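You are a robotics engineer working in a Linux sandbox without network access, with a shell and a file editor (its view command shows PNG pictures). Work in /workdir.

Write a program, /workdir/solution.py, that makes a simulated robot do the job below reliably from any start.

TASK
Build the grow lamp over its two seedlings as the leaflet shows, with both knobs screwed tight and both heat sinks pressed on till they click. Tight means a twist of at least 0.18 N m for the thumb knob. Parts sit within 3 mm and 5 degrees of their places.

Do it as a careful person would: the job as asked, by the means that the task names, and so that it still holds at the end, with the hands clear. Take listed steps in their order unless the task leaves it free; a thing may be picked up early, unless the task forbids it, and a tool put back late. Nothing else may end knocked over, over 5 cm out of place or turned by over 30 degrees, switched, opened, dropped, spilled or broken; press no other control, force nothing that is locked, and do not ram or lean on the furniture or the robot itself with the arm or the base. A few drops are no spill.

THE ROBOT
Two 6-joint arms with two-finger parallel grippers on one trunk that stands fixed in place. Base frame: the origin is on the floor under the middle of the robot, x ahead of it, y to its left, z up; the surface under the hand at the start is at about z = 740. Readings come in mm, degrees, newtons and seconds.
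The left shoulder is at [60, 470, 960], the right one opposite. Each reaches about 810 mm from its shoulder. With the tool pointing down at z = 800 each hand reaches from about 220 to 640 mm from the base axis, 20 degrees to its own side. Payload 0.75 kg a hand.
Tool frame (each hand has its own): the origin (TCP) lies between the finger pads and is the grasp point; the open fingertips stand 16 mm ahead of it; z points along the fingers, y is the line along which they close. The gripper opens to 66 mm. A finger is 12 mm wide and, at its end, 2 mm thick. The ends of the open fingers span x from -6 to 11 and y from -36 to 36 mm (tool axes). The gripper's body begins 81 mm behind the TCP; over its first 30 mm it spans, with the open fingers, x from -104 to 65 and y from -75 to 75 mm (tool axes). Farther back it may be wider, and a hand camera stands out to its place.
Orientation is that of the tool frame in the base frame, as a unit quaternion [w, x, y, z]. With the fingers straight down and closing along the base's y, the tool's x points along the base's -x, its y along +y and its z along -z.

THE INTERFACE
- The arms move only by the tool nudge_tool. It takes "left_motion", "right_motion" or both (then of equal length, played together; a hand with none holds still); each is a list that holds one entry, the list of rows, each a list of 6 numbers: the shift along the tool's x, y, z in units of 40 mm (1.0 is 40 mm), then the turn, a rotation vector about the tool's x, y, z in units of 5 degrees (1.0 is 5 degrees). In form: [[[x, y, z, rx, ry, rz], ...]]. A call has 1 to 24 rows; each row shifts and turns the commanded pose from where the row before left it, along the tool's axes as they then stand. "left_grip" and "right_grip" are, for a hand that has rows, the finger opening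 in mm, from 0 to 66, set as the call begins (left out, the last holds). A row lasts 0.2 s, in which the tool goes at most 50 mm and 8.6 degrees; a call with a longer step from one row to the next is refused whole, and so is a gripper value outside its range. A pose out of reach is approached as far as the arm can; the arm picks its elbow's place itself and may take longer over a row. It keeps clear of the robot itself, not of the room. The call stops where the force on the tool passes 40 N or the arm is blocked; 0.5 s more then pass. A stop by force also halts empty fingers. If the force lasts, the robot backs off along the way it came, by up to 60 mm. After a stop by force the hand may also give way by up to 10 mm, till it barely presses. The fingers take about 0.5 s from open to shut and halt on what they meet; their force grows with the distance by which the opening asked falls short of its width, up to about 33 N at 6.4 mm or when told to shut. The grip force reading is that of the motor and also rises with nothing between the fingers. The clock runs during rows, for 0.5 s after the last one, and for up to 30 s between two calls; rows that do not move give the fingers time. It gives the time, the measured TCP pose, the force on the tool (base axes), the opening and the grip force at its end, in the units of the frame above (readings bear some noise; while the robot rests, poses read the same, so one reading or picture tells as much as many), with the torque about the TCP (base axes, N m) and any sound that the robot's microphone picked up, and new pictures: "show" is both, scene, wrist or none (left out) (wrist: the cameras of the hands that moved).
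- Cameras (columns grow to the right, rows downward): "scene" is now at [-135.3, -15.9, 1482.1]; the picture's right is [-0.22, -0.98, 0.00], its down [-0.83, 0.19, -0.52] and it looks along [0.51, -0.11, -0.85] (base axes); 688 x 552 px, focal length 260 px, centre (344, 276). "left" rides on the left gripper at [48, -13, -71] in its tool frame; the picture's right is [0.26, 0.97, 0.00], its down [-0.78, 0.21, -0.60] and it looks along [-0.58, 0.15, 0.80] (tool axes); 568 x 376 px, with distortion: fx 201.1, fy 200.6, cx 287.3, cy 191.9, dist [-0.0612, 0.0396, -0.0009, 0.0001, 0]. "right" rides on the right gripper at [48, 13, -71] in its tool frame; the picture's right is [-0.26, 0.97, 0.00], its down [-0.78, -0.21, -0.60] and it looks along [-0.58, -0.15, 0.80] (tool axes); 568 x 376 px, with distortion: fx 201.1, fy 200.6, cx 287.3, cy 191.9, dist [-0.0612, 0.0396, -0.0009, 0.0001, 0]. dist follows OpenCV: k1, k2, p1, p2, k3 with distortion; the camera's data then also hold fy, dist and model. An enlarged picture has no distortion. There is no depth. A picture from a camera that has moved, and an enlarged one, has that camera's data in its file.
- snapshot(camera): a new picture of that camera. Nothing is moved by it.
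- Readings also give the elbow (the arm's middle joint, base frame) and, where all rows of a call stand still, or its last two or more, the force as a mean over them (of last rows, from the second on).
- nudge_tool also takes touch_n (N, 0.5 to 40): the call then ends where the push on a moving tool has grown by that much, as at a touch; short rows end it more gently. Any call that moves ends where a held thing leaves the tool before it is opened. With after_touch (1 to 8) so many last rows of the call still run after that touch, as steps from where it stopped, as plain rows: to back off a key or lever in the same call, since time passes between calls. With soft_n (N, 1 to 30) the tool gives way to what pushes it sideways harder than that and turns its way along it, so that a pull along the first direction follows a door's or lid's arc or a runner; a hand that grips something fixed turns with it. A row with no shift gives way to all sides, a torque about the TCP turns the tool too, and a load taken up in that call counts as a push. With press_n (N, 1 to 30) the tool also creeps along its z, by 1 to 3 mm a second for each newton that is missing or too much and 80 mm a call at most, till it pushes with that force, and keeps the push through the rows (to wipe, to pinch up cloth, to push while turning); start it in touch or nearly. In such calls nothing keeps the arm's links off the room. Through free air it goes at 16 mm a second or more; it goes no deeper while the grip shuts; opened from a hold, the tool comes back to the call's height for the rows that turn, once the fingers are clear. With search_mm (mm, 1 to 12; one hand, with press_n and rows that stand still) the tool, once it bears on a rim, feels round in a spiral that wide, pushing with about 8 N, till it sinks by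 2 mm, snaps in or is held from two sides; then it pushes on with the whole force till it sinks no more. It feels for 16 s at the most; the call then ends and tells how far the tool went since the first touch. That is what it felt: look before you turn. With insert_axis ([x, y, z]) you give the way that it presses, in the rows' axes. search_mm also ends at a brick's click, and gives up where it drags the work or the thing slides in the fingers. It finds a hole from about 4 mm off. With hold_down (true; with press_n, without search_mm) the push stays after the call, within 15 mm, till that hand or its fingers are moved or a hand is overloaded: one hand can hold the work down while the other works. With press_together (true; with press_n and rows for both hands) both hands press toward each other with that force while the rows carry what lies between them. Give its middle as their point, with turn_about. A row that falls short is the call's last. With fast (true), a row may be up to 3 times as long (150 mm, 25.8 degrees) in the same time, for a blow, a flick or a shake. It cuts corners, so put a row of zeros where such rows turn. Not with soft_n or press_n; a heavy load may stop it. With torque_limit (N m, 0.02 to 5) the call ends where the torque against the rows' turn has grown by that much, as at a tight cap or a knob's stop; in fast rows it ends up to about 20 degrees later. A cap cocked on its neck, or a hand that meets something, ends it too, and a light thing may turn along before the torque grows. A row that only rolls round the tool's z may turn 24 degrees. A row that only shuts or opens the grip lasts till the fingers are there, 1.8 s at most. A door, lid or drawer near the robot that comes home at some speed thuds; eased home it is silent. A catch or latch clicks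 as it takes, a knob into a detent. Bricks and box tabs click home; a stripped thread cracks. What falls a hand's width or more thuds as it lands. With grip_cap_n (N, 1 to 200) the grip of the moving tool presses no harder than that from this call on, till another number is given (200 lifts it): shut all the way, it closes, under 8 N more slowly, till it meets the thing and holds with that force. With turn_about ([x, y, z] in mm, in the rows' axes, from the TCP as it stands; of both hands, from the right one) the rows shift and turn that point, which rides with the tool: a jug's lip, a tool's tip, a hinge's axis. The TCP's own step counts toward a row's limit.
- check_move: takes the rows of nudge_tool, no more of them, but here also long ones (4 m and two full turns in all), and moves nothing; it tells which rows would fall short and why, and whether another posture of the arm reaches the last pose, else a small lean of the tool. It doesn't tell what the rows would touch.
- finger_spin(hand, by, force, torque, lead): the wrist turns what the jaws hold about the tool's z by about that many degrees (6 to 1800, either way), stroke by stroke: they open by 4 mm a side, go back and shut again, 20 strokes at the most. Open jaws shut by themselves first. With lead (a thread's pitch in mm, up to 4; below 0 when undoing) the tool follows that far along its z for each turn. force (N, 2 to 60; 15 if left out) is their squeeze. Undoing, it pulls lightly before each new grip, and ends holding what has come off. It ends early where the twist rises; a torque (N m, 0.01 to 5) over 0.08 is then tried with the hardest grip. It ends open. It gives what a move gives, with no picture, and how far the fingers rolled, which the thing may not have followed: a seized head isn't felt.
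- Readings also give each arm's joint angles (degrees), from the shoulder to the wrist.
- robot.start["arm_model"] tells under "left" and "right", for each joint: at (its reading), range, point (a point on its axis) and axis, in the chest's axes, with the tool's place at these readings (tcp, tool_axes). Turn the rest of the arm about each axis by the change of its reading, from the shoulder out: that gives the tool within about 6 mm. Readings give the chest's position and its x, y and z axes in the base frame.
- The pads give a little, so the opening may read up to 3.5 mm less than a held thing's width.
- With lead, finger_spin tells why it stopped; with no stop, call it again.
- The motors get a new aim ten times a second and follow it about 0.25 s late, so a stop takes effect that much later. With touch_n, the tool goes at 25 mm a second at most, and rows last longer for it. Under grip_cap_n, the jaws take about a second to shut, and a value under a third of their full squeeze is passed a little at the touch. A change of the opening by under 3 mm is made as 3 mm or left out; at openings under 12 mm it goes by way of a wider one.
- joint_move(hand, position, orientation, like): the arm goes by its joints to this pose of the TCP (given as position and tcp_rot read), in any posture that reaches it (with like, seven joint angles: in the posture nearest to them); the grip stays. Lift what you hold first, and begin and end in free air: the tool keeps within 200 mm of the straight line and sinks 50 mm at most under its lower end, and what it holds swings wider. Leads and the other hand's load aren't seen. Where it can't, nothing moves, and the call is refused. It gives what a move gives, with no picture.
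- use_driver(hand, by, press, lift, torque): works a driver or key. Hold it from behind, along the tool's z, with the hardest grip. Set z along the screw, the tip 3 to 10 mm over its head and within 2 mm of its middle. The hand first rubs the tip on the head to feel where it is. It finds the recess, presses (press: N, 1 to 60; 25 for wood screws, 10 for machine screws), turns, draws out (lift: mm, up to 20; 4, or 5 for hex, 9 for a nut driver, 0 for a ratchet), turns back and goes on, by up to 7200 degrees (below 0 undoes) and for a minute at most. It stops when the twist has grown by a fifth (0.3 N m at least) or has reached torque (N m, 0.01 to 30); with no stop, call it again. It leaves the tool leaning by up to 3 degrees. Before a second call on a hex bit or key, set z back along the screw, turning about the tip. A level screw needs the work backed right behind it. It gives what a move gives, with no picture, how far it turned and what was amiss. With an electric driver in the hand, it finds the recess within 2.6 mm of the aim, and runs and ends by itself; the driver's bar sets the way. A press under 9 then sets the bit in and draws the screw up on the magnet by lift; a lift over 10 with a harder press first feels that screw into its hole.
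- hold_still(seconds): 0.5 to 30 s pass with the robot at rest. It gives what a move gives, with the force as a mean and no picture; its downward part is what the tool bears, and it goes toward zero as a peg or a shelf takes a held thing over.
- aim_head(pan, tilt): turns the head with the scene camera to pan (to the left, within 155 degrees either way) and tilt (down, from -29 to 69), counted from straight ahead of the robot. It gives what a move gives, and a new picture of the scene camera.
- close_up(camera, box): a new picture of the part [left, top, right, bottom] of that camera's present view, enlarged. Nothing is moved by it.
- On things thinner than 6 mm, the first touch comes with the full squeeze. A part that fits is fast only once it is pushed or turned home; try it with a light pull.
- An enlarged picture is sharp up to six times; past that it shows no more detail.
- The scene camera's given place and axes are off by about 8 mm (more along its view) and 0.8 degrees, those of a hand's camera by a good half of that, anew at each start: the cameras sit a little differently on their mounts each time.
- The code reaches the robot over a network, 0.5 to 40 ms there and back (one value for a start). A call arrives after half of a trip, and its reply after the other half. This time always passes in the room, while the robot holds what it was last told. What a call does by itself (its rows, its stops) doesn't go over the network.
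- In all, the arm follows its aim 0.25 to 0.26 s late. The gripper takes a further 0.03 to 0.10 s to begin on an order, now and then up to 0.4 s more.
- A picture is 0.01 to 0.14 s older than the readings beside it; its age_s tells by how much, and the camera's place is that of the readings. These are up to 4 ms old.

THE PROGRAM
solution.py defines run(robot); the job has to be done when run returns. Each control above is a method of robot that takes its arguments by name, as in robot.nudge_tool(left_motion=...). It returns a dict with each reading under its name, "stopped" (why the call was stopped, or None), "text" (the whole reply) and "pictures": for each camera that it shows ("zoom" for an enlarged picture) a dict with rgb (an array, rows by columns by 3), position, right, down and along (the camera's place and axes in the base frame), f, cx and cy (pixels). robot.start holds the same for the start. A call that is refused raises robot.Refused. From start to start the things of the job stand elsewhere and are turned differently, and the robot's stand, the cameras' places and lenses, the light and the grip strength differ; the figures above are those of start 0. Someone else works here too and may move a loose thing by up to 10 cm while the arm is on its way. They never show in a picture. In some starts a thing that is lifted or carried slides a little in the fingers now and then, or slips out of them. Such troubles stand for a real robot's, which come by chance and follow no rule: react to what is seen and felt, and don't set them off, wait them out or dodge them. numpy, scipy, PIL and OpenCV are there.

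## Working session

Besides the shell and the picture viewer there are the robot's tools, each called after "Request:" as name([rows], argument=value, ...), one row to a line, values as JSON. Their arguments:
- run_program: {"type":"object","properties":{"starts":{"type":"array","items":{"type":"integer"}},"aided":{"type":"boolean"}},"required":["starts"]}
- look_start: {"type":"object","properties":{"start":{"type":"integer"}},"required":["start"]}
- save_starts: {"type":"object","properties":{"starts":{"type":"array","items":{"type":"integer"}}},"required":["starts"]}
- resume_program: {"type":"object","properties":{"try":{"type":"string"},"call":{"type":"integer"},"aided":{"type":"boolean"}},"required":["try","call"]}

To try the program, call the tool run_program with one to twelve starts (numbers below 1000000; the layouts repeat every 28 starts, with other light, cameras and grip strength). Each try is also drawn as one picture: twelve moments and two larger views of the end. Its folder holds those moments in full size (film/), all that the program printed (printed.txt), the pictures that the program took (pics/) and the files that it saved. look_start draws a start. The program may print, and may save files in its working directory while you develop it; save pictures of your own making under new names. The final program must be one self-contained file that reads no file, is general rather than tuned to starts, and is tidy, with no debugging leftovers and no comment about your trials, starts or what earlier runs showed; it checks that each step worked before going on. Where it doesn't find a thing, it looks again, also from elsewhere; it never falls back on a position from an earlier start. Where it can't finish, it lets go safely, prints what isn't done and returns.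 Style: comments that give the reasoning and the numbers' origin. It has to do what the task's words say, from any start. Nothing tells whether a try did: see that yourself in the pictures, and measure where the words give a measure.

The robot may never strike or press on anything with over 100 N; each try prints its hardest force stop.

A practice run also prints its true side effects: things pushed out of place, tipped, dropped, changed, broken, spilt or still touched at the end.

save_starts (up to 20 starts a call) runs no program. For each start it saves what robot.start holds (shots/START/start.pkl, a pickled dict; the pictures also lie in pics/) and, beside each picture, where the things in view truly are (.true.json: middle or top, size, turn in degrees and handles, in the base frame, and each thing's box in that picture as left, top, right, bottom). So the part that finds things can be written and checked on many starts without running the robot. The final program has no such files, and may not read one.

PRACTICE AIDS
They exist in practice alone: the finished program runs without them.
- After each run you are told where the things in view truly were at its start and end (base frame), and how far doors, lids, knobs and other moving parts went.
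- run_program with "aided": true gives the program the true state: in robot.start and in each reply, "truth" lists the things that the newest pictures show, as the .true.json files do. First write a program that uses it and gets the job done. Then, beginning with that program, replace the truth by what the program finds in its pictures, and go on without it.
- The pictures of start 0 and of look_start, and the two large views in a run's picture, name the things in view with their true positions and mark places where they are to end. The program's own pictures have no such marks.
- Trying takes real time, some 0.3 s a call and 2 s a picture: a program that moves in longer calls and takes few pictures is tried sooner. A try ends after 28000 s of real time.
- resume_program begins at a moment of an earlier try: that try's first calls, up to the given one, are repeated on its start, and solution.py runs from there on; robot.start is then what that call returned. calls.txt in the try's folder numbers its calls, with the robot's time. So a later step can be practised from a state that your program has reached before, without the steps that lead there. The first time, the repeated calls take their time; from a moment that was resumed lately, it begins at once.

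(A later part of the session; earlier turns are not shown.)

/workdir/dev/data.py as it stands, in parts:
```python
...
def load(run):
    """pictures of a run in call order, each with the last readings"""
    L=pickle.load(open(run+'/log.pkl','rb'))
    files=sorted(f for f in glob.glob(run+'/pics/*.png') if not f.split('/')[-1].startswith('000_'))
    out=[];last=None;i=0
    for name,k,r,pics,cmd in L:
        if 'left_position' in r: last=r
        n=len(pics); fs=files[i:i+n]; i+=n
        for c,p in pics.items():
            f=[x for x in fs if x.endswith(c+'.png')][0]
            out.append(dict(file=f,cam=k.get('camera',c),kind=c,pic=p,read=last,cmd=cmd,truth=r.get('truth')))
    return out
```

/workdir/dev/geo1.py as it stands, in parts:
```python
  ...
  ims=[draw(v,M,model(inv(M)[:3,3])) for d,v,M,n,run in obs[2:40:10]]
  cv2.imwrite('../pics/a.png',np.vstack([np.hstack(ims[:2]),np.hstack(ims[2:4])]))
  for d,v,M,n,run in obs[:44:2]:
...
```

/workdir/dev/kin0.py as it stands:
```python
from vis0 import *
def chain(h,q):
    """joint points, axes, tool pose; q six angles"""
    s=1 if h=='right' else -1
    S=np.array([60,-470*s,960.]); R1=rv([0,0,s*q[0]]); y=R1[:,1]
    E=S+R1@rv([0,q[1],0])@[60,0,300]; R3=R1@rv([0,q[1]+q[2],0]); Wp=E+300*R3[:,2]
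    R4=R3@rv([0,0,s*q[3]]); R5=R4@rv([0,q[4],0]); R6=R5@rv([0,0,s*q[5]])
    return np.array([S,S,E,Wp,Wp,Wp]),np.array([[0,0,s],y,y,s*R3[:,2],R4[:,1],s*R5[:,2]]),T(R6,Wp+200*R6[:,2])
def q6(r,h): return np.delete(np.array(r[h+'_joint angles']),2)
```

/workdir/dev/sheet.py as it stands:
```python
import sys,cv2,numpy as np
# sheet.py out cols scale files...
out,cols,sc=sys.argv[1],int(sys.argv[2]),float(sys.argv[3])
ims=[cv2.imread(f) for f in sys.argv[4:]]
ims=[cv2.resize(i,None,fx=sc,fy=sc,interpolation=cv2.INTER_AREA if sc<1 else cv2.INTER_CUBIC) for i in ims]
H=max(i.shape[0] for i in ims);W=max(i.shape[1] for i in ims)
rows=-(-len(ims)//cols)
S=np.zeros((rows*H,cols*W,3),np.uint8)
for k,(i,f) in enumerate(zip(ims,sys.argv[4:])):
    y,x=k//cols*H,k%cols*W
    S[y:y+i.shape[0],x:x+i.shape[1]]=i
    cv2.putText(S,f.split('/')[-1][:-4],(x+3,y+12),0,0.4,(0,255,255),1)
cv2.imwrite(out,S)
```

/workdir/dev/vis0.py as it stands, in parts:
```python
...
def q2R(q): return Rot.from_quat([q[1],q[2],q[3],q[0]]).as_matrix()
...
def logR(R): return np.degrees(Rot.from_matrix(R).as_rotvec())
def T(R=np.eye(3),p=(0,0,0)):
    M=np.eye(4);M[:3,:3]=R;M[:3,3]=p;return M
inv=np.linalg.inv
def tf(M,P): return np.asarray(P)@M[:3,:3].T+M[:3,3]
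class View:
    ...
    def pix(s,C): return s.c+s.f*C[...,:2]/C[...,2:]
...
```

```bash
cd /workdir/dev; cat >> kin0.py <<'E'
from scipy.optimize import least_squares
def ik_near(h,M,q):
    f=lambda x:(lambda A:np.r_[A[:3,3]-M[:3,3],3*logR(A[:3,:3]@M[:3,:3].T)])(chain(h,x)[2])
    return least_squares(f,q).x
def qread(r,h):
    q=q6(r,h); R=q2R(r[h+'_tcp_rot']); p=np.array(r[h+'_position'])-(np.array(r['chest position'])-[0,0,960])
    f=lambda x:(lambda A:np.r_[(A[:3,3]-p)/0.1,logR(A[:3,:3]@R.T)/0.12,(x-q)/0.1])(chain(h,x)[2])
    return least_squares(f,q).x
def jac(h,q):
    pts,ax,M=chain(h,q); return np.vstack([np.cross(ax,M[:3,3]-pts).T/1000,ax.T])
E
cat > an3.py <<'E'
from kin0 import *
import pickle
L=pickle.load(open('../runs/007_start0/log.pkl','rb')); h='right'
A=[];B=[]
for i,(name,k,r,pics,cmd) in enumerate(L[2:105]):
    q=qread(r,h); qc=ik_near(h,T(cmd[h][1],cmd[h][0]),q)
    tau=jac(h,q).T@np.r_[r[h+'_force'],r[h+'_torque']]
    A.append(qc-q);B.append(tau)
    if i%2==0: print(i,name[:4],cmd[h][0]-[450,-200,900],np.array(r[h+'_position'])-[450,-200,900],qc-q)
A=np.array(A);B=np.array(B)
for j in range(6):
    c=np.polyfit(A[:,j],B[:,j],1); print(j,c,np.std(np.polyval(c,A[:,j])-B[:,j]).round(3),A[:,j].std().round(3))
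print(L[2][2]['text'][-250:])
E
python3 an3.py; python3 -c "
import pickle
import numpy as np
for s in (0,1,5):
  m=pickle.load(open(f'../shots/{s}/start.pkl','rb'))['arm_model']['right']
  P=np.array(m['point']); print(np.linalg.norm(np.diff(np.vstack([P,m['tcp']]),axis=0),axis=1),np.linalg.norm(P[5]-P[3]),np.linalg.norm(P[5]-m['tcp']))"
```

```text
0 nudg [0. 0. 0.] [0.9 2.5 7.5] [-0.17  0.45  0.76 -0.01 -0.6  -0.34]
2 nudg [ 0.  0. -2.] [1.3 2.6 5. ] [-0.14  0.36  0.81 -0.06 -0.56 -0.32]
4 nudg [ 0.  0. -4.] [1.5 2.4 3.8] [-0.11  0.41  0.89 -0.05 -0.68 -0.31]
6 nudg [ 0.  0. -6.] [1.4 2.5 1.4] [-0.12  0.4   0.83 -0.05 -0.61 -0.32]
8 nudg [ 0.  0. -3.] [1.  1.9 0.9] [-0.09  0.21  0.44 -0.06 -0.14 -0.3 ]
10 nudg [0. 0. 0.] [-0.6  1.1  0.5] [-0.1  -0.02  0.13 -0.1  -0.12 -0.3 ]
12 nudg [0. 0. 3.] [-1.2  0.2  0.7] [-0.07 -0.26 -0.04 -0.07 -0.09 -0.23]
14 nudg [0. 0. 6.] [-1.8 -0.2  1.6] [-0.07 -0.42 -0.19 -0.06 -0.03 -0.24]
16 nudg [0. 0. 9.] [-1.7 -0.3  3.7] [-0.04 -0.61 -0.06 -0.09 -0.16 -0.27]
18 nudg [ 0.  0. 12.] [-2.2 -0.7  4.2] [-0.03 -0.77 -0.3  -0.1   0.03 -0.26]
20 nudg [ 0.  0. 15.] [-1.9 -0.1  6.5] [-0.07 -0.98 -0.08 -0.11 -0.08 -0.28]
22 nudg [ 0.  0. 18.] [-2.4 -0.9  7.5] [-0.03 -1.11 -0.28 -0.09 -0.02 -0.22]
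24 nudg [ 0.  0. 15.] [-1.8 -0.5  8.2] [-0.02 -0.92  0.17 -0.12 -0.49 -0.21]
26 nudg [ 0.  0. 12.] [-0.6  0.2  8.2] [-0.02 -0.75  0.48 -0.08 -0.59 -0.22]
28 nudg [0. 0. 9.] [0.6 1.1 8.1] [-0.03 -0.55  0.73 -0.08 -0.57 -0.22]
30 nudg [0. 0. 6.] [0.7 1.3 6.6] [-0.02 -0.36  0.71 -0.14 -0.55 -0.25]
32 nudg [0. 0. 3.] [1.  1.4 5.4] [-0.01 -0.18  0.78 -0.12 -0.6  -0.25]
34 nudg [0. 0. 0.] [0.8 1.4 3.6] [-0.02  0.03  0.68 -0.14 -0.57 -0.25]
36 nudg [ 0.  0. -3.] [1.4 1.8 3.2] [-0.03  0.23  0.87 -0.12 -0.72 -0.26]
38 nudg [ 0.  0. -6.] [1.8 2.  1.1] [-0.02  0.38  0.8  -0.13 -0.54 -0.25]
40 hold [ 0.  0. -6.] [ 1.   1.5 -0.8] [-0.03  0.29  0.57 -0.11 -0.44 -0.21]
42 nudg [ 0.82  0.57 -6.  ] [ 0.6  1.5 -1.5] [-0.05  0.42  0.2  -0.14 -0.3  -0.21]
44 nudg [ 2.47  1.71 -6.  ] [ 1.1  1.4 -3.2] [-0.    0.52 -0.31 -0.13 -0.04 -0.25]
46 nudg [ 4.11  2.85 -6.  ] [ 3.   2.8 -3.4] [-0.01  0.45 -0.23 -0.13 -0.04 -0.25]
48 nudg [ 5.76  3.98 -6.  ] [ 4.2  4.  -3.3] [-0.05  0.46 -0.24 -0.13 -0.12 -0.22]
50 nudg [ 7.4   5.12 -6.  ] [ 5.8  5.1 -3. ] [-0.05  0.53 -0.3  -0.13 -0.08 -0.22]
52 nudg [ 9.04  6.26 -6.  ] [ 7.9  6.4 -2.9] [-0.04  0.48 -0.2  -0.12 -0.08 -0.21]
54 nudg [ 9.04  6.26 -6.  ] [ 8.7  7.3 -2.8] [-0.06  0.23  0.25 -0.13 -0.32 -0.22]
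56 nudg [ 7.4   5.12 -6.  ] [ 8.5  7.1 -3.2] [-0.06 -0.15  0.82 -0.13 -0.55 -0.22]
58 nudg [ 5.76  3.98 -6.  ] [ 6.2  5.2 -7.7] [-0.04 -0.56  0.61 -0.09 -0.39 -0.22]
60 nudg [ 4.11  2.85 -6.  ] [ 4.7  4.2 -9.4] [-0.05 -0.92  0.86 -0.1  -0.6  -0.22]
62 nudg [ 2.47  1.71 -6.  ] [  3.    3.1 -11.7] [-0.04 -1.29  1.03 -0.13 -0.74 -0.21]
64 nudg [ 0.82  0.57 -6.  ] [  0.4   1.4 -15. ] [-0.05 -1.61  0.89 -0.14 -0.72 -0.21]
66 nudg [-0.82 -0.57 -6.  ] [ -1.6  -0.1 -18. ] [-0.05 -1.92  0.79 -0.1  -0.59 -0.22]
68 nudg [-2.47 -1.71 -6.  ] [ -3.5  -1.4 -18.8] [-0.04 -1.98  0.71 -0.14 -0.54 -0.26]
70 nudg [-2.47 -1.71 -6.  ] [ -4.3  -2.3 -19.2] [-0.01 -1.79  0.3  -0.12 -0.31 -0.25]
72 nudg [-0.82 -0.57 -6.  ] [ -3.8  -1.8 -18.6] [-0.03 -1.39 -0.24 -0.12 -0.01 -0.21]
74 hold [ 0.  0. -6.] [ -2.   -0.5 -15. ] [-0.02 -1.11  0.03 -0.14 -0.18 -0.2 ]
76 hold [ 0.  0. -6.] [ -1.4   0.1 -13.9] [-0.05 -1.08  0.2  -0.12 -0.22 -0.22]
78 nudg [-0.57  0.82 -6.  ] [ -1.3   0.2 -13.6] [ 0.06 -1.06  0.23 -0.12 -0.23 -0.1 ]
80 nudg [-1.14  1.64 -6.  ] [ -1.2   0.2 -13. ] [ 0.19 -1.    0.26 -0.11 -0.27  0.02]
82 nudg [-1.71  2.47 -6.  ] [ -1.8   1.1 -12.7] [ 0.18 -0.96  0.26 -0.1  -0.27  0.03]
84 nudg [-2.28  3.29 -6.  ] [ -2.2   1.8 -12.8] [ 0.23 -0.97  0.25 -0.19 -0.24  0.07]
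86 nudg [-2.85  4.11 -6.  ] [ -2.7   2.7 -12.5] [ 0.23 -0.95  0.27 -0.19 -0.25  0.09]
88 nudg [-2.28  3.29 -6.  ] [ -2.8   2.8 -12.4] [ 0.1  -0.94  0.27 -0.2  -0.26 -0.04]
90 nudg [-1.71  2.47 -6.  ] [ -2.8   2.9 -12.2] [-0.05 -0.92  0.28 -0.15 -0.27 -0.18]
92 nudg [-1.14  1.64 -6.  ] [ -2.7   2.9 -12. ] [-0.17 -0.89  0.28 -0.15 -0.26 -0.3 ]
94 nudg [-0.57  0.82 -6.  ] [ -2.7   2.7 -11.9] [-0.27 -0.89  0.31 -0.14 -0.32 -0.41]
96 nudg [ 0.  0. -6.] [ -1.5   1.6 -11.7] [-0.21 -0.89  0.35 -0.12 -0.28 -0.34]
98 nudg [ 0.57 -0.82 -6.  ] [ -1.2   0.7 -11.6] [-0.22 -0.86  0.31 -0.12 -0.31 -0.36]
100 nudg [ 1.14 -1.64 -6.  ] [ -0.8   0.2 -11.4] [-0.26 -0.84  0.32 -0.13 -0.32 -0.39]
102 hold [ 1.14 -1.64 -6.  ] [  0.    0.  -10.8] [-0.16 -0.83  0.42 -0.19 -0.33 -0.38]
0 [-1.07 -0.  ] 0.245 0.098
1 [-0.49 -0.1 ] 1.091 0.699
2 [-5.01  1.78] 0.852 0.382
3 [0.37 0.04] 0.106 0.034
4 [3.44 1.17] 0.856 0.217
5 [-0.08 -0.02] 0.02 0.101
1, 0.0, 71.3, 35.0]
right_elbow: [215.0, -362.0, 1200.0]
right joints allow a turn about the tool's z of: [140.0, -210.0]
chest position: [-0.1, 0.0, 960.0]
chest axes: [[1.0, 0.0, 0.0], [0.0, 1.0, 0.0], [0.0, 0.0, 1.0]]
head pan, tilt: [-12.5, 58.7]
[ 48.           0.         305.86420189 200.00872481 100.04853822
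 104.80558191  95.00421043] 300.05722787495057 199.8097344975965
[ 48.1          0.         305.81139613 200.04274543 100.00669978
 104.71074443  95.00894695] 300.04939593340293 199.71965351462032
[ 48.1          0.         305.88339281 200.04659457  99.93848108
 104.70620803  95.00526301] 299.98503295997955 199.71146687158452
```

```bash
cd /workdir
cd dev; cat > rect.py <<'E'
from vis0 import *
import pickle,json
ims=[];oth={}
for s in range(40):
    for c in('scene','left','right'):
        for t in json.load(open(f'../shots/{s}/pics/000_{c}.true.json'))['things']:
            oth.setdefault(t['name'],set()).add(tuple(t['size']))
    if s>=28: continue
    p=pickle.load(open(f'../shots/{s}/start.pkl','rb'))['pictures']['scene']; v=View(p,p['rgb'])
    X,Y=np.meshgrid(np.arange(950,180,-4.),np.arange(700,-700,-4.),indexing='ij')
    u=v.pix(tf(inv(v.pose),np.stack([X,Y,740+0*X],-1))).astype(np.float32)
    im=cv2.remap(v.rgb[:,:,::-1].copy(),u[...,0],u[...,1],cv2.INTER_CUBIC); cv2.putText(im,str(s),(2,12),0,.5,(0,0,255)); ims.append(im)
cv2.imwrite('../pics/a.png',np.vstack([np.hstack(ims[i:i+4]) for i in range(0,28,4)]))
print(oth)
E
python3 rect.py
```

```text
Traceback (most recent call last):
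  File "/workdir/dev/rect.py", line 7, in <module>
    oth.setdefault(t['name'],set()).add(tuple(t['size']))
                                              ~^^^^^^^^
KeyError: 'size'
```

View /workdir/pics/a.png

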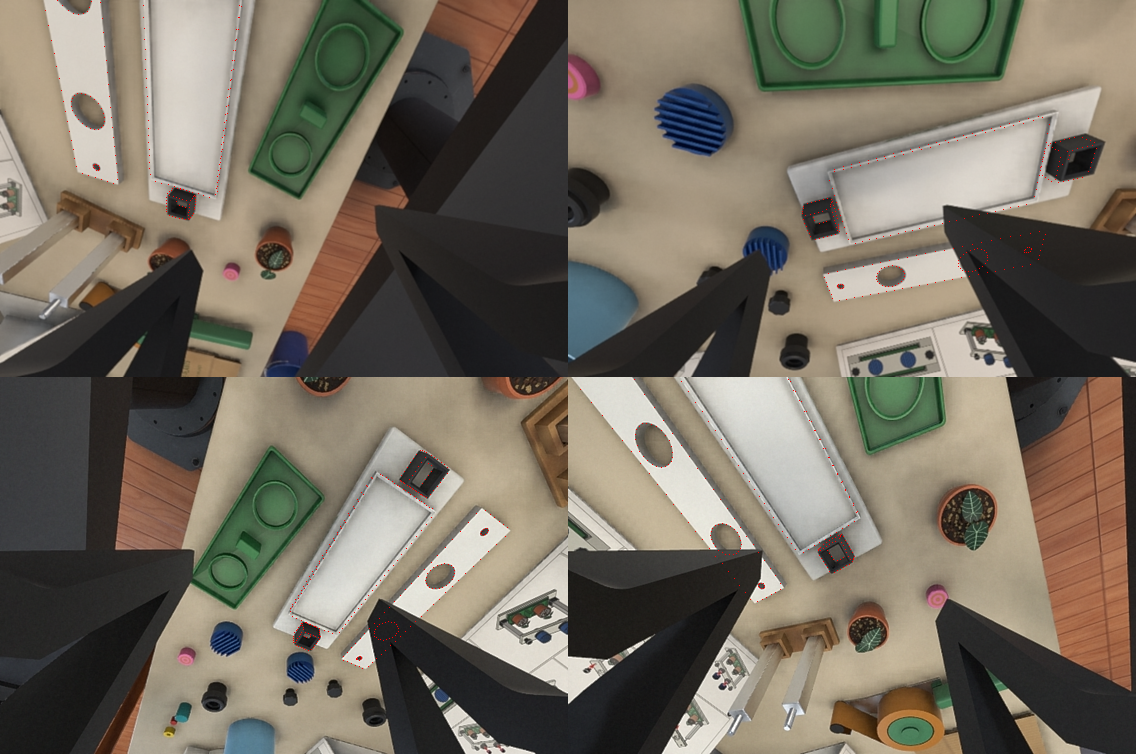

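```bash
cd /workdir/dev; sed -i "s/tuple(t\['size'\])/tuple(t.get('size',()))/" rect.py; python3 rect.py
```

```text
{'lamp base': {(272.0, 100.0, 38.0)}, 'pot saucer': {(190.0, 76.0, 34.0)}, 'lamp bar': {(268.0, 52.0, 14.0)}, 'square post': {(20.0, 20.0, 164.0)}, 'seedling pot': {(53.0, 53.0, 80.0)}, 'lamp shade': {(46.0, 46.0, 44.0)}, 'light module': {(26.0, 26.0, 18.0)}, 'thumb knob': {(29.0, 29.0, 26.0)}, 'heat sink': {(48.0, 48.0, 31.0)}, 'post holder': {(44.0, 116.0, 28.0)}, 'filter cartridge': {(26.0, 26.0, 32.0)}, 'green tape gun': {(307.0, 125.0, 58.0)}, 'humidifier tank': {(110.0, 110.0, 100.0)}, 'float ring': {(22.0, 21.0, 14.0)}, 'brown carton left bottom flap': {()}}
```

View /workdir/pics/a.png

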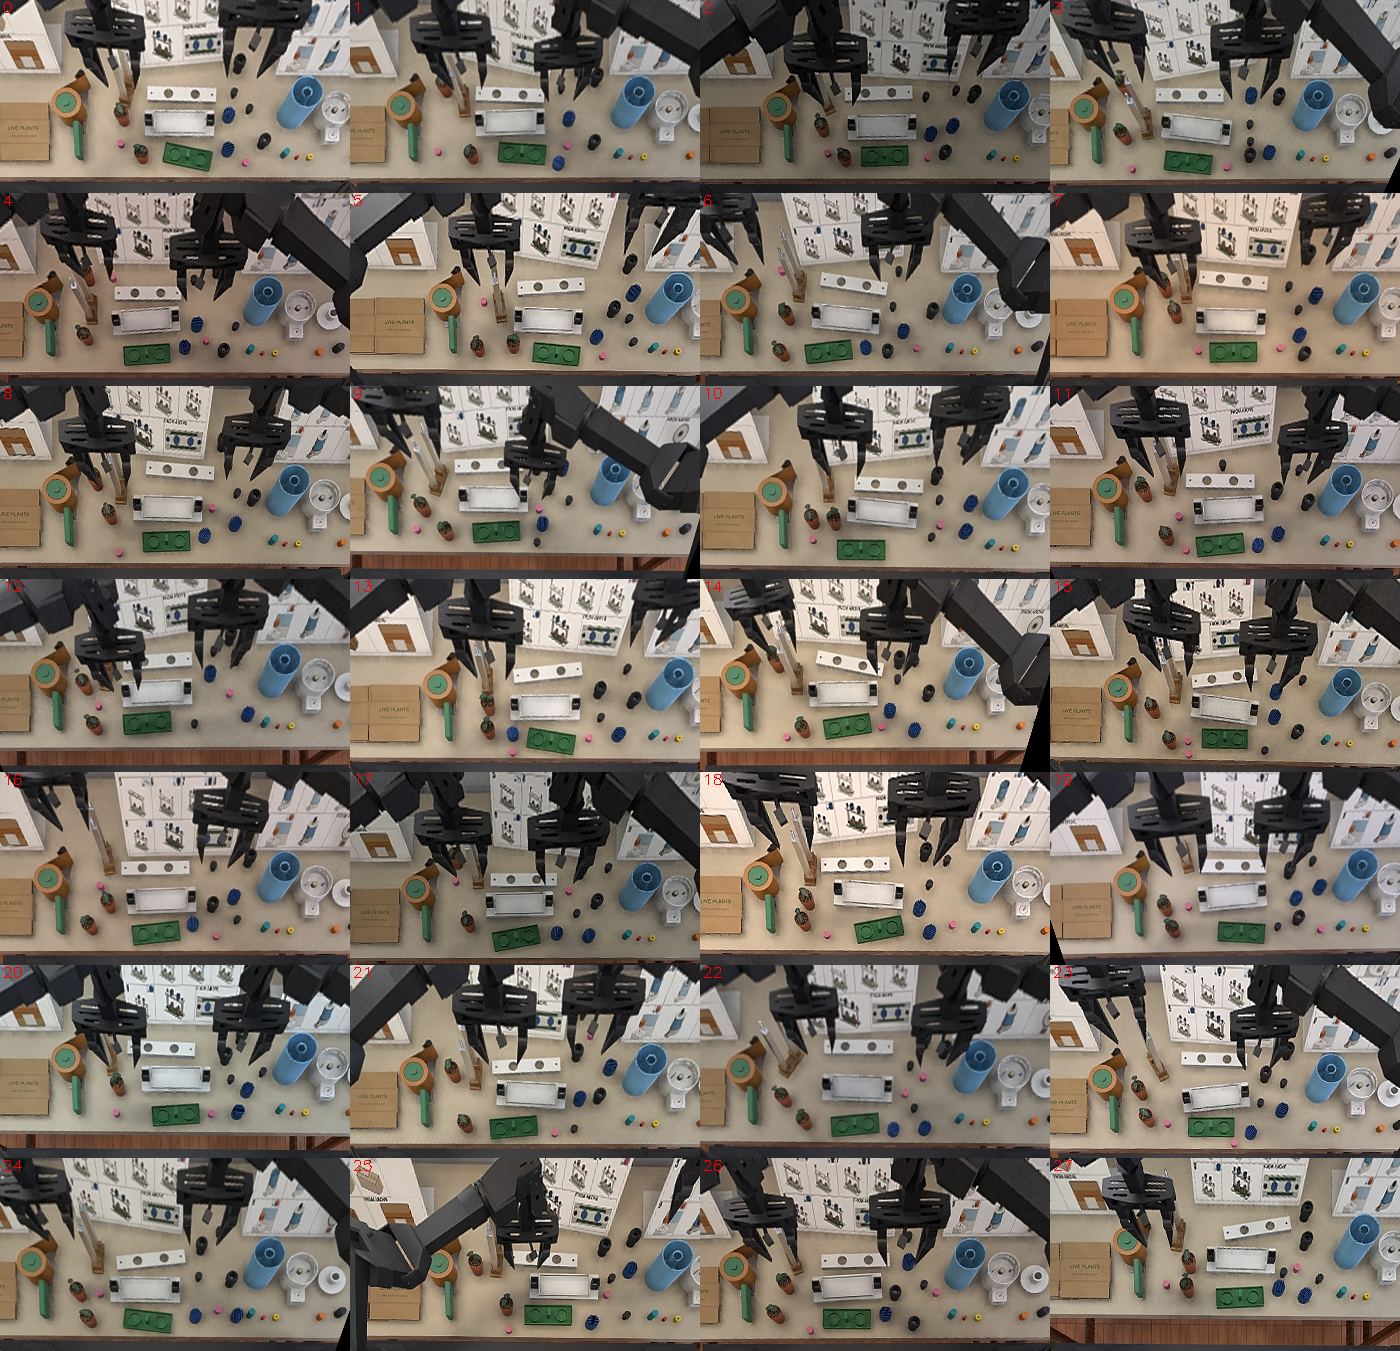

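```bash
mkdir -p /workdir/src && cd /workdir
cat > src/00_head.py <<'E'
import itertools
import re

import cv2
import numpy as np
from scipy import ndimage
from scipy.spatial.transform import Rotation

inv = np.linalg.inv
norm = np.linalg.norm
TABLE = 740.0  # height of the work top (task text)
UP = np.array([0.0, 0.0, 1.0])


class Trouble(Exception):
    """A step did not work out."""


# ---------------------------------------------------------------- poses (mm, degrees)

def turn(vector):
    return cv2.Rodrigues(np.radians(np.asarray(vector, float)))[0]


def turn_of(rot):
    return np.degrees(Rotation.from_matrix(rot).as_rotvec())


def pose(at=(0, 0, 0), by=(0, 0, 0)):
    """4x4 pose from a position and a rotation (vector or matrix)."""
    m = np.eye(4)
    m[:3, :3] = by if np.ndim(by) == 2 else turn(by)
    m[:3, 3] = at
    return m


def apply(m, points):
    return np.asarray(points) @ m[:3, :3].T + m[:3, 3]


def shifted(m, by):
    return pose(by) @ m


def raised(m, height):
    return shifted(m, height * UP)


def yaw_of(m):
    return np.degrees(np.arctan2(m[1, 0], m[0, 0]))


def tilt_of(m):
    return np.degrees(np.arccos(np.clip(m[2, 2], -1, 1)))


def upright(at, yaw=0.0):
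    return pose(at, (0, 0, yaw))


def wrap(angle, period=360.0):
    return (angle + period / 2) % period - period / 2


def between(a, b, part):
    """The pose that part of the straight way from a to b."""
    return pose(a[:3, 3] + part * (b[:3, 3] - a[:3, 3]),
                turn(part * turn_of(b[:3, :3] @ a[:3, :3].T)) @ a[:3, :3])


def tool_pose(at, heading=0.0, lean=0.0):
    """Fingers down, then leant towards heading; they close level, across the heading.

    The hand camera looks along the heading. With a positive lean it hangs under the fingers.
    """
    return pose(at, turn((0, 0, heading)) @ turn((0, 180 - lean, 0)))

E
cat > src/30_arm.py <<'E'

# ---------------------------------------------------------------- the arms

UPPER_ARM, FOREARM, HAND = np.array([60.0, 0.0, 300.0]), 300.0, 199.8  # from arm_model
JOINT_LOW = np.array([-170, -100, 2, -170, -100, -170.0])  # arm_model's ranges, less a margin
JOINT_HIGH = np.array([170, 66, 172, 170, 120, 170.0])
STRETCH = 598.0  # shoulder to wrist; the links add up to 606, and the aim must be free to lead
# Friction: a slowly moving joint trails its aim by this much (degrees), going down or up in angle.
LAG = np.array([[-0.22, -1.6, -0.35, -0.45, -0.6, -0.35], [0.22, 0.45, 0.75, 0.45, 0.25, 0.35]])
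LAG_GAIN = np.array([15, 6, 6, 8, 6, 10.0])  # change of that lag per degree, as a joint turns round


def about_y(angle):
    c, s = np.cos(np.radians(angle)), np.sin(np.radians(angle))
    return np.array([[c, 0, s], [0, 1, 0], [-s, 0, c]])


def about_z(angle):
    c, s = np.cos(np.radians(angle)), np.sin(np.radians(angle))
    return np.array([[c, -s, 0], [s, c, 0], [0, 0, 1]])


class Arm:
    """One arm. Poses given to it and read from it are true ones, with the joints' zero errors taken out.

    The controller's aim can't be read, so it is tracked here. Each joint trails that aim by its
    friction; moves lead the aim by as much, and learn the amount as they go.
    """

    def __init__(self, rig, name):
        self.rig, self.name = rig, name
        self.sign = 1 if name == "right" else -1
        model = rig.robot.start["arm_model"][name]
        self.shoulder = np.array(model["point"][1]) + np.round(rig.robot.start["chest position"])
        self.zero = np.zeros(6)  # true joint angles less read ones
        self.lag = LAG.copy()
        self.read(rig.robot.start)
        self.aim = self.chain(self.q)[2]
        self.nominal_mount = inv(self.aim) @ camera_pose(rig.robot.start["pictures"][name])
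        self.mount = self.nominal_mount
        self.opening = 66.0

    def chain(self, q):
        """Joint points, joint axes and tool pose at these angles."""
        s = self.sign
        swing = about_z(s * q[0])
        elbow = self.shoulder + swing @ about_y(q[1]) @ UPPER_ARM
        fore = swing @ about_y(q[1] + q[2])
        wrist = elbow + FOREARM * fore[:, 2]
        hand = fore @ about_z(s * q[3]) @ about_y(q[4])
        points = np.array([self.shoulder, self.shoulder, elbow, wrist, wrist, wrist])
        axes = np.array([s * UP, swing[:, 1], swing[:, 1], s * fore[:, 2], hand[:, 1], s * hand[:, 2]])
        return points, axes, pose(wrist + HAND * hand[:, 2], hand @ about_z(s * q[5]))

    def solve(self, m):
        """Joint angles for a pose, elbow up and wrist bent down; out of reach, the arm is stretched."""
        x, y, z = m[:3, 3] - HAND * m[:3, 2] - self.shoulder
        upper, span = norm(UPPER_ARM), norm([x, y, z])
        bend = np.arccos(np.clip((span ** 2 - upper ** 2 - FOREARM ** 2) / (2 * upper * FOREARM), -1, 1))
        lift = np.arctan2(np.hypot(x, y), z) - np.arctan2(FOREARM * np.sin(bend), upper + FOREARM * np.cos(bend))
        crook = np.arctan2(UPPER_ARM[0], UPPER_ARM[2])
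        swing, q1, q2 = np.degrees([np.arctan2(y, x), lift - crook, bend + crook])
        r = (about_z(swing) @ about_y(q1 + q2)).T @ m[:3, :3]
        q3, q4, q5 = np.degrees([np.arctan2(r[1, 2], r[0, 2]), np.arccos(np.clip(r[2, 2], -1, 1)),
                                 np.arctan2(r[2, 1], -r[2, 0])])
        return np.array([self.sign * swing, q1, q2, self.sign * q3, q4, self.sign * q5])

    def angles(self, m):
        """The read angles at which the tool truly stands at m."""
        return self.solve(m) - self.zero

    def true_pose(self, q):
        return self.chain(q + self.zero)[2]

    def slack(self, m):
        """How far inside its reach (mm) and joint ranges (degrees) the arm is at m; below 0 it can't."""
        if norm(m[:3, 3] - HAND * m[:3, 2] - self.shoulder) > STRETCH + 6:
            return -10.0
        q = self.angles(m)
        span = norm(self.chain(q)[0][3] - self.shoulder)
        # The wrist is kept well bent and the forearm little rolled: a straight wrist flips over.
        return min(STRETCH - span, *(q - JOINT_LOW), *(JOINT_HIGH - q), q[4] - 15, 75 - abs(q[3]))

    def read(self, reply):
        """Fuse the readings of pose (0.1 mm, 0.12 degrees) and joints (0.1 degrees) into joint angles."""
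        q = np.delete(np.array(reply[self.name + "_joint angles"], float), 2)
        w, x, y, z = reply[self.name + "_tcp_rot"]
        points, axes, m = self.chain(q)
        miss = np.r_[(reply[self.name + "_position"] - m[:3, 3]) / 0.1,
                     turn_of(Rotation.from_quat([x, y, z, w]).as_matrix() @ m[:3, :3].T) / 0.12, np.zeros(6)]
        slope = np.vstack([np.radians(np.cross(axes, m[:3, 3] - points).T) / 0.1, axes.T / 0.12, np.eye(6) / 0.1])
        self.q = q + np.linalg.lstsq(slope, miss, rcond=None)[0]
        self.gap = reply[self.name + "_finger_gap"]

    @property
    def tool(self):
        return self.true_pose(self.q)

    def send(self, aims, **options):
        """Play a list of aim poses as rows; ends at the first stop and tells why."""
        for first in range(0, len(aims), 24):
            rows, before = [], self.aim
            for aim in aims[first:first + 24]:
                step = inv(before) @ aim
                rows.append([*map(float, step[:3, 3] / 40), *map(float, turn_of(step[:3, :3]) / 5)])
                before = aim
            reply = self.rig.call("nudge_tool", **{self.name + "_motion": [rows], self.name + "_grip": self.opening},
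                                  **options)
            self.aim = before
            if reply["stopped"] or "out of reach" in reply["text"]:
                self.aim = self.chain(self.q)[2]
                return reply["stopped"] or "out of reach"
        return None

    def follow(self, path, pace=30.0, free=True, rest=0, **options):
        """Go through a list of joint angles at up to pace mm a row, easing in and out."""
        path = np.array([self.q] + list(path))
        fine = np.vstack([path[:1]] + [np.linspace(a, b, int(np.abs(b - a).max() / 2) + 2)[1:]
                                       for a, b in zip(path, path[1:])])
        poses = [self.chain(q)[2] for q in fine]
        # A degree of turn counts as 5 mm, which keeps 30 mm rows within 6 degrees.
        way = np.cumsum([0] + [max(norm(b[:3, 3] - a[:3, 3]), 5 * norm(turn_of(a[:3, :3].T @ b[:3, :3]))) + 1e-6
                               for a, b in zip(poses, poses[1:])])
        steps = []
        while sum(steps) < way[-1]:
            count = len(steps) + 1
            steps = [min(pace, 4 * 2.2 ** i, 2.5 * 2.0 ** (count - 1 - i)) for i in range(count)]
        marks = np.cumsum(steps) * way[-1] / sum(steps)
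        lag, before, aims = self.solve(self.aim) - self.q, self.q, []
        for q in np.column_stack([np.interp(marks, way, column) for column in fine.T]):
            lag = np.clip(lag + LAG_GAIN * (q - before), np.minimum(self.lag[0], lag), np.maximum(self.lag[1], lag))
            lag = np.where(np.abs(q - before) > 0.1, np.clip(lag, *self.lag), lag)
            aims.append(self.chain(q + lag)[2])
            before = q
        start = self.q
        stop = self.send(aims + aims[-1:] * rest, **options)
        if free and not stop:
            self.learn(self.q - start, before - self.q, fine[-1] - fine[max(0, len(fine) - 3)])
        return stop

    def learn(self, travel, short, last):
        """A joint that slid shows its friction; one that stuck shows at least that much."""
        lag = self.solve(self.aim) - self.q
        for j in range(6):
            if abs(travel[j]) > 0.15 and travel[j] * last[j] > 0:
                edge = int(last[j] > 0)
                self.lag[edge, j] += 0.7 * (lag[j] - self.lag[edge, j])
            elif abs(short[j]) > 0.02:
                edge = int(short[j] > 0)
                beyond = lag[j] + 0.5 * short[j]
                self.lag[edge, j] = max(self.lag[1, j], beyond) if edge else min(self.lag[0, j], beyond)
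        self.lag = np.clip(self.lag, LAG - 1.2, LAG + 1.2)
        self.lag[1] = np.maximum(self.lag[1], self.lag[0] + 0.2)

    def line(self, goal, pace=15.0, **options):
        """Straight to a pose."""
        here = self.tool
        count = int(max(norm(goal[:3, 3] - here[:3, 3]) / 10, norm(turn_of(here[:3, :3].T @ goal[:3, :3])) / 3)) + 1
        return self.follow([self.angles(between(here, goal, (i + 1) / count)) for i in range(count)], pace, **options)

    def settle(self, goal, point=(0, 0, 0), within=0.35, height=1.0, angle=0.4, tries=6):
        """Correct until that point of the tool is where the goal pose has it."""
        for _ in range(tries):
            miss = apply(goal, point) - apply(self.tool, point)
            if (norm(miss[:2]) < within and abs(miss[2]) < height
                    and norm(turn_of(goal[:3, :3].T @ self.tool[:3, :3])) < angle):
                return True
            self.line(goal)
        return False

    def grip(self, opening, force=200, rows=1):
        self.opening = float(opening)
        self.send([self.aim] * rows, grip_cap_n=force)
        return self.gap

E
cat > dev/stub.py <<'E'
import pickle,time
np.set_printoptions(precision=2,suppress=True,linewidth=200)
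def camera_pose(p):
    u,_,v=np.linalg.svd(np.column_stack([p['right'],p['down'],p['along']])); return pose(p['position'],u@v)
class Rig0:
    def __init__(s,robot):
        s.robot=robot; s.arms={}; s.log=[]; s.last=robot.start
        s.arms={h:Arm(s,h) for h in('left','right')}
    def call(s,name,**k):
        r=getattr(s.robot,name)(**k)
        if 'left_position' in r:
            s.last=r
            for a in s.arms.values(): a.read(r)
        s.log.append((name,k,{a:b for a,b in r.items() if a!='pictures'},{a:{x:y for x,y in b.items() if x!='rgb'} for a,b in r.get('pictures',{}).items()},{h:a.aim for h,a in s.arms.items()}))
        return r
    def zoom(s,a,P,half):
        C=a.tool@a.mount; c=apply(inv(C),P); f=201.1; u=287.3+f*c[0]/c[2]; v=191.9+f*c[1]/c[2]
        hv=min(f*half/c[2],188); hu=hv*568/376; u=min(max(u,hu),568-hu); v=min(max(v,hv),376-hv)
        return s.call('close_up',camera=a.name,box=[float(u-hu),float(v-hv),float(u+hu),float(v+hv)])
    def save(s): pickle.dump(s.log,open('log.pkl','wb'))
E
cat > dev/e4.py <<'E'
def run(robot):
  g=Rig0(robot); L,R=g.arms['left'],g.arms['right']; out=open('out.txt','w')
  try:
    R.zero=np.array([-0.62,0.08,-0.17,1.75,0.34,-0.05]); L.zero=np.array([-0.15,0.39,-0.33,0.51,-0.34,-2.33])
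    R.mount=R.mount@pose((0,0,0)); 
    def P(*a): print(*a,file=out)
    def go(a,m,tag=''):
        a.follow([a.angles(m)]); e0=a.tool[:3,3]-m[:3,3]; n=len(g.log); ok=a.settle(m); P(tag,e0,'->',a.tool[:3,3]-m[:3,3],turn_of(a.tool[:3,:3]@m[:3,:3].T),len(g.log)-n,ok)
    def down(a,m,tag=''):
        a.line(m); e0=a.tool[:3,3]-m[:3,3]; n=len(g.log); ok=a.settle(m); P(tag,e0,'->',a.tool[:3,3]-m[:3,3],turn_of(a.tool[:3,:3]@m[:3,:3].T),len(g.log)-n,ok)
    for a,o,s,items in((R,L,1,[('knob',(558,-252,759),0,0,29),('shade',(366,-366,771),0,0,46),('module',(293,-300,758),0,0,26),('sink',(340,-228,759),-30,0,48),('saucer',(315,-71,766),-12,0,12)]),
                   (L,R,-1,[('pot',(309,104,783),0,0,52),('post',(537,171,875),-14,0,20)])):
        go(a,tool_pose((300,-250*s,1000)),'home')
        go(o,tool_pose((300,300*s,1000)),'ohome')
        for name,p,hd,ln,w in items:
            look=tool_pose((330,105*s,960),-90*s+15*s,50)
            go(o,look,'look')
            m=tool_pose(p,hd,ln); a.opening=66 if w>40 else 50
            go(a,raised(m,100),name+' over'); down(a,raised(m,45),'near'); g.zoom(a,m[:3,3]-[0,0,5],60 if name!='saucer' else 130)
            down(a,m,'at'); P('gap',a.grip(0,15 if name=='pot' else 200,6),g.last[a.name+'_finger_force'])
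            a.line(raised(m,100)); P('lift',a.tool[:3,3]-raised(m,100)[:3,3],a.gap)
            g.zoom(a,a.tool[:3,3]+[0,0,-10],60)
            hi=tool_pose((330,-40*s,1010 if name=='post' else 985),hd*0,0)
            if name=='saucer': hi=tool_pose((330,-80*s,985),90,0)
            if name=='post': go(a,tool_pose((400,140,1000)))
            go(a,hi,'show'); g.zoom(o,hi[:3,3]+[0,0,-3],36 if name!='pot' else 60)
            if name=='post': g.zoom(o,hi[:3,3]+[0,0,25],25); g.zoom(o,hi[:3,3]+[0,0,-50],95)
            elif name=='saucer': g.zoom(o,hi[:3,3]+[0,0,-10],70)
            elif name!='pot':
                go(a,tool_pose(hi[:3,3],90*s,65),'under'); g.zoom(o,a.tool[:3,3]+5*a.tool[:3,2],36); go(a,hi)
            if name=='post': go(a,tool_pose((400,140,1000)))
            go(a,raised(m,100),'back'); down(a,raised(m,25)); down(a,raised(m,0.5),'set'); a.grip(66 if w>40 else 50,200,4); a.line(raised(m,100))
            P(a.lag)
            go(a,tool_pose((300,-250*s,1000)),'home')
  finally:
    g.save(); out.close()
E
cat src/00_head.py src/30_arm.py dev/stub.py dev/e4.py > solution.py
```

```text
(no output)
```

Request:
run_program(starts=[0])

```text
start 0: the program ran to its end; ended at 609 s after 531 calls; force stops 0; side effects: gl tray is still touched; picture: runs/008_start0/film.png
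truly, at the start (base frame, mm): lamp base middle [445.0, -40.0, 759.0], turned -90.0 degrees; pot saucer middle [315.0, -71.0, 757.0], turned -102.0 degrees; lamp bar middle [556.0, -50.0, 747.0], turned -91.0 degrees; square post middle [537.0, 171.0, 832.0], turned -104.0 degrees; seedling pot middle [309.0, 104.0, 780.0], turned 62.0 degrees; lamp shade middle [663.0, -270.0, 762.0], turned -71.0 degrees; light module middle [365.0, 189.0, 749.0], turned 5.0 degrees; square post middle [601.0, 154.0, 832.0], turned -104.0 degrees; seedling pot middle [457.0, 178.0, 780.0], turned -167.0 degrees; lamp shade middle [366.0, -366.0, 762.0], turned 135.0 degrees; light module middle [293.0, -300.0, 749.0], turned 141.0 degrees; thumb knob middle [497.0, -312.0, 753.0], turned 81.0 degrees; heat sink middle [475.0, -232.0, 755.0], turned -110.0 degrees; thumb knob middle [558.0, -252.0, 753.0], turned 113.0 degrees; heat sink middle [340.0, -228.0, 755.0], turned 150.0 degrees; post holder middle [569.0, 163.0, 754.0], turned -104.0 degrees
truly, at the end (base frame, mm): lamp base middle [445.0, -40.0, 759.0], turned -90.0 degrees; pot saucer middle [329.0, -99.0, 957.0], turned -15.0 degrees; lamp bar middle [556.0, -50.0, 747.0], turned -91.0 degrees; square post middle [537.0, 171.0, 832.0], turned -104.0 degrees; seedling pot middle [310.0, 104.0, 780.0], turned 62.0 degrees; lamp shade middle [663.0, -270.0, 762.0], turned -71.0 degrees; light module middle [365.0, 189.0, 749.0], turned 5.0 degrees; square post middle [601.0, 155.0, 832.0], turned -104.0 degrees; seedling pot middle [457.0, 178.0, 780.0], turned -167.0 degrees; lamp shade middle [367.0, -367.0, 762.0], turned 135.0 degrees; light module middle [294.0, -301.0, 749.0], turned 141.0 degrees; thumb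 knob middle [497.0, -312.0, 753.0], turned 81.0 degrees; heat sink middle [475.0, -232.0, 755.0], turned -110.0 degrees; heat sink middle [340.0, -226.0, 755.0], turned 158.0 degrees; green tape gun middle [449.0, 364.0, 769.0], turned 2.0 degrees; post holder middle [569.0, 163.0, 754.0], turned -104.0 degrees
```

```bash
cd /workdir; cut -c1-150 runs/008_start0/out.txt | head -64; python3 - <<'E'
import pickle
L=pickle.load(open('runs/008_start0/log.pkl','rb'))
for i,l in enumerate(L):
    t=l[2]['text']
    if 'chest position' in t:
        x=[s for s in t.split('\n') if not any(s.startswith(k) for k in('time','left_','right_','chest','head','left joints','right joints'))]
        if x: print(i,x)
E
```

```text
home [ 0.46 -0.41  0.5 ] -> [-0.74 -0.97  0.34] [-0.09  0.15 -0.34] 6 False
ohome [0.2  1.98 2.73] -> [ 0.8  -0.03  0.27] [-0.13  0.1   0.1 ] 6 False
look [ 0.16 -0.72 -2.55] -> [ 1.36  1.51 -1.44] [0.13 0.24 0.45] 6 False
knob over [ 0.32  1.6  -2.25] -> [-0.19 -0.29  0.72] [ 0.09  0.15 -0.15] 6 False
near [0.59 0.85 0.04] -> [-1.49 -0.5  -3.72] [-0.22  0.39 -0.01] 6 False
at [-1.4  -0.79 -0.04] -> [ 0.03 -0.3  -0.72] [0.32 0.21 0.02] 4 True
gap 0.0 26.0
lift [ 0.7  -0.5   2.42] 0.0
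show [ 1.67 -0.31  2.97] -> [-1.12 -0.66  1.97] [-0.02 -0.2   0.04] 6 False
under [ 0.93 -0.06  6.09] -> [ 0.51 -1.   -0.46] [-0.28 -0.32 -0.11] 6 False
 [ 1.88 -0.51 -3.48] -> [-0.11 -0.16 -1.7 ] [-0.18  0.14 -0.15] 6 False
back [-2.2   0.11 -2.27] -> [0.79 0.87 0.71] [ 0.15 -0.36  0.04] 6 False
 [-0.07  0.6   0.47] -> [-0.83  0.4   0.26] [-0.04 -0.04 -0.22] 6 False
set [-1.6  -0.77  0.45] -> [0.2  0.78 1.75] [ 0.01 -0.03  0.15] 6 False
[[-0.13 -2.24 -0.46 -0.63 -0.44  0.01]
 [ 0.07  0.35  0.59 -0.43  0.21  0.5 ]]
home [ 0.06 -2.08  5.41] -> [-0.63  0.03  0.14] [-0.    0.06  0.2 ] 6 False
look [-0.22 -1.32  1.37] -> [ 1.38 -0.62  2.48] [-0.46  0.28  0.29] 6 False
shade over [-0.7   1.91 -0.08] -> [-1.04  0.41  0.81] [ 0.1   0.32 -0.24] 6 False
near [0.04 0.47 0.29] -> [0.17 0.63 0.29] [ 0.03 -0.18  0.06] 6 False
at [-0.19 -0.09 -0.2 ] -> [-0.19 -0.09 -0.2 ] [-0.05  0.22 -0.05] 0 True
gap 42.9 32.7
lift [-0.47 -0.41  0.09] 42.9
show [ 3.47 -1.59 -0.46] -> [ 0.2   0.24 -0.11] [0.23 0.04 0.03] 6 False
under [ 1.12 -0.56  2.15] -> [-0.76 -0.27 -0.62] [-0.15  0.31  0.22] 6 False
 [-0.22 -0.08 -1.23] -> [ 0.09  0.13 -0.01] [ 0.05 -0.06  0.08] 6 False
back [-1.25  3.1   3.97] -> [ 1.24 -0.77  1.05] [-0.27 -0.54  0.37] 6 False
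 [0.56 0.98 1.05] -> [-0.22  0.97  0.26] [ 0.14  0.01 -0.36] 6 False
set [0.42 0.44 0.48] -> [-0.05  0.28 -0.7 ] [ 0.3  -0.02 -0.05] 1 True
[[-0.36 -1.36 -0.53 -0.98 -0.16  0.28]
 [ 0.12  0.74  0.34 -0.75  0.27  0.7 ]]
home [ 0.95 -1.39  0.88] -> [ 0.06 -0.17  0.72] [-0.12  0.08  0.13] 4 True
look [-0.23 -0.02  0.97] -> [-0.23 -0.02  0.97] [-0.1  -0.02  0.13] 0 True
module over [0.14 1.21 0.3 ] -> [-0.62 -1.17 -0.4 ] [-0.49  0.36 -0.09] 6 False
near [0.54 2.06 0.98] -> [-1.58 -0.71 -0.95] [-0.07  0.14 -0.24] 6 False
at [-1.69 -1.05 -0.64] -> [-0.69 -0.56  0.25] [-0.29  0.21  0.21] 6 False
gap 24.2 32.7
lift [ 1.23 -2.04 -0.44] 24.2
show [ 0.08 -0.18 -2.32] -> [-0.41  0.13  0.46] [-0.03 -0.31 -0.22] 6 False
under [ 0.94 -0.28  7.  ] -> [-0.47  0.29 -0.64] [-0.12 -0.61  0.3 ] 6 False
 [-0.32 -1.35 -1.21] -> [1.31 0.06 0.6 ] [ 0.34 -0.02 -0.09] 6 False
back [-0.45  0.08  3.69] -> [-0.19 -0.01 -0.72] [-0.16 -0.   -0.13] 6 False
 [-0.93 -0.66 -0.37] -> [-0.46  0.69  0.52] [-0.04 -0.09  0.01] 6 False
set [-1.59 -1.1   0.08] -> [ 0.24 -0.1  -0.16] [-0.07 -0.18 -0.06] 2 True
[[-0.2  -1.13 -0.43 -0.79 -0.39 -0.07]
 [ 0.14  0.83  0.44 -0.17  0.41  0.55]]
home [-0.71 -1.26 -0.37] -> [-0.31  0.13 -0.16] [-0.05  0.22 -0.11] 5 True
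look [-0.14  0.3   0.17] -> [-0.14  0.3   0.17] [-0.22  0.    0.2 ] 0 True
sink over [ 0.63 -0.4   0.04] -> [-0.88  0.67  0.2 ] [-0.06 -0.25  0.19] 6 False
near [-0.52 -0.37 -0.36] -> [0.53 0.9  0.46] [ 0.31 -0.11 -0.53] 6 False
at [-2.12 -0.6  -0.12] -> [ 0.82  0.16 -0.14] [ 0.22 -0.12 -0.17] 6 False
gap 46.3 33.3
lift [-1.97 -1.07 -0.06] 46.3
show [ 1.28 -0.69 -2.26] -> [-1.01  0.92  1.69] [ 0.    0.06 -0.17] 6 False
under [ 0.42 -0.56  4.98] -> [-2.16  0.91  0.97] [0.1  0.19 0.04] 6 False
 [-0.01 -0.36 -0.99] -> [-0.01  0.93 -0.3 ] [ 0.11  0.13 -0.1 ] 6 False
back [0.05 0.39 5.63] -> [-0.83  0.81  0.95] [ 0.39  0.11 -0.31] 6 False
 [0.01 0.09 0.92] -> [-0.25  1.18  0.49] [-0.26 -0.28  0.31] 6 False
set [-1.12 -1.5  -0.23] -> [ 0.84  1.96 -0.22] [ 0.53 -0.14  0.14] 6 False
[[-0.28 -1.27 -0.46 -0.35 -0.42  0.14]
 [ 0.09  0.65  0.71 -0.09  0.24  0.34]]
home [ 0.37 -1.56  0.32] -> [0.39 0.61 0.24] [ 0.34 -0.11  0.16] 6 False
look [ 0.08  0.97 -1.14] -> [-0.73  0.39 -1.63] [ 0.39 -0.53 -0.61] 6 False
saucer over [ 0.74  1.23 -1.49] -> [-0.87 -0.23  0.05] [-0.13 -0.11  0.06] 6 False
```

```bash
cd /workdir; grep -E "gap|lift" runs/008_start0/out.txt | tr '\n' ';'; cd runs/008_start0/pics; ls *zoom.png | tr '\n' ' '; python3 /workdir/dev/sheet.py /workdir/pics/a.png 4 0.62 $(ls *zoom.png | head -16)
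```

```text
gap 0.0 26.0;lift [ 0.7  -0.5   2.42] 0.0;gap 42.9 32.7;lift [-0.47 -0.41  0.09] 42.9;gap 24.2 32.7;lift [ 1.23 -2.04 -0.44] 24.2;gap 46.3 33.3;lift [-1.97 -1.07 -0.06] 46.3;gap 10.9 32.5;lift [-0.23  1.29 -0.51] 10.9;gap 51.5 13.3;lift [-0.83  1.   -0.58] 51.5;gap 19.0 33.1;lift [ 0.79 -1.28 -0.17] 19.0;043_zoom.png 052_zoom.png 062_zoom.png 073_zoom.png 144_zoom.png 149_zoom.png 158_zoom.png 168_zoom.png 220_zoom.png 231_zoom.png 240_zoom.png 250_zoom.png 302_zoom.png 313_zoom.png 321_zoom.png 331_zoom.png 392_zoom.png 403_zoom.png 411_zoom.png 412_zoom.png 470_zoom.png 478_zoom.png 487_zoom.png 523_zoom.png 530_zoom.png 546_zoom.png 547_zoom.png 548_zoom.png 
```

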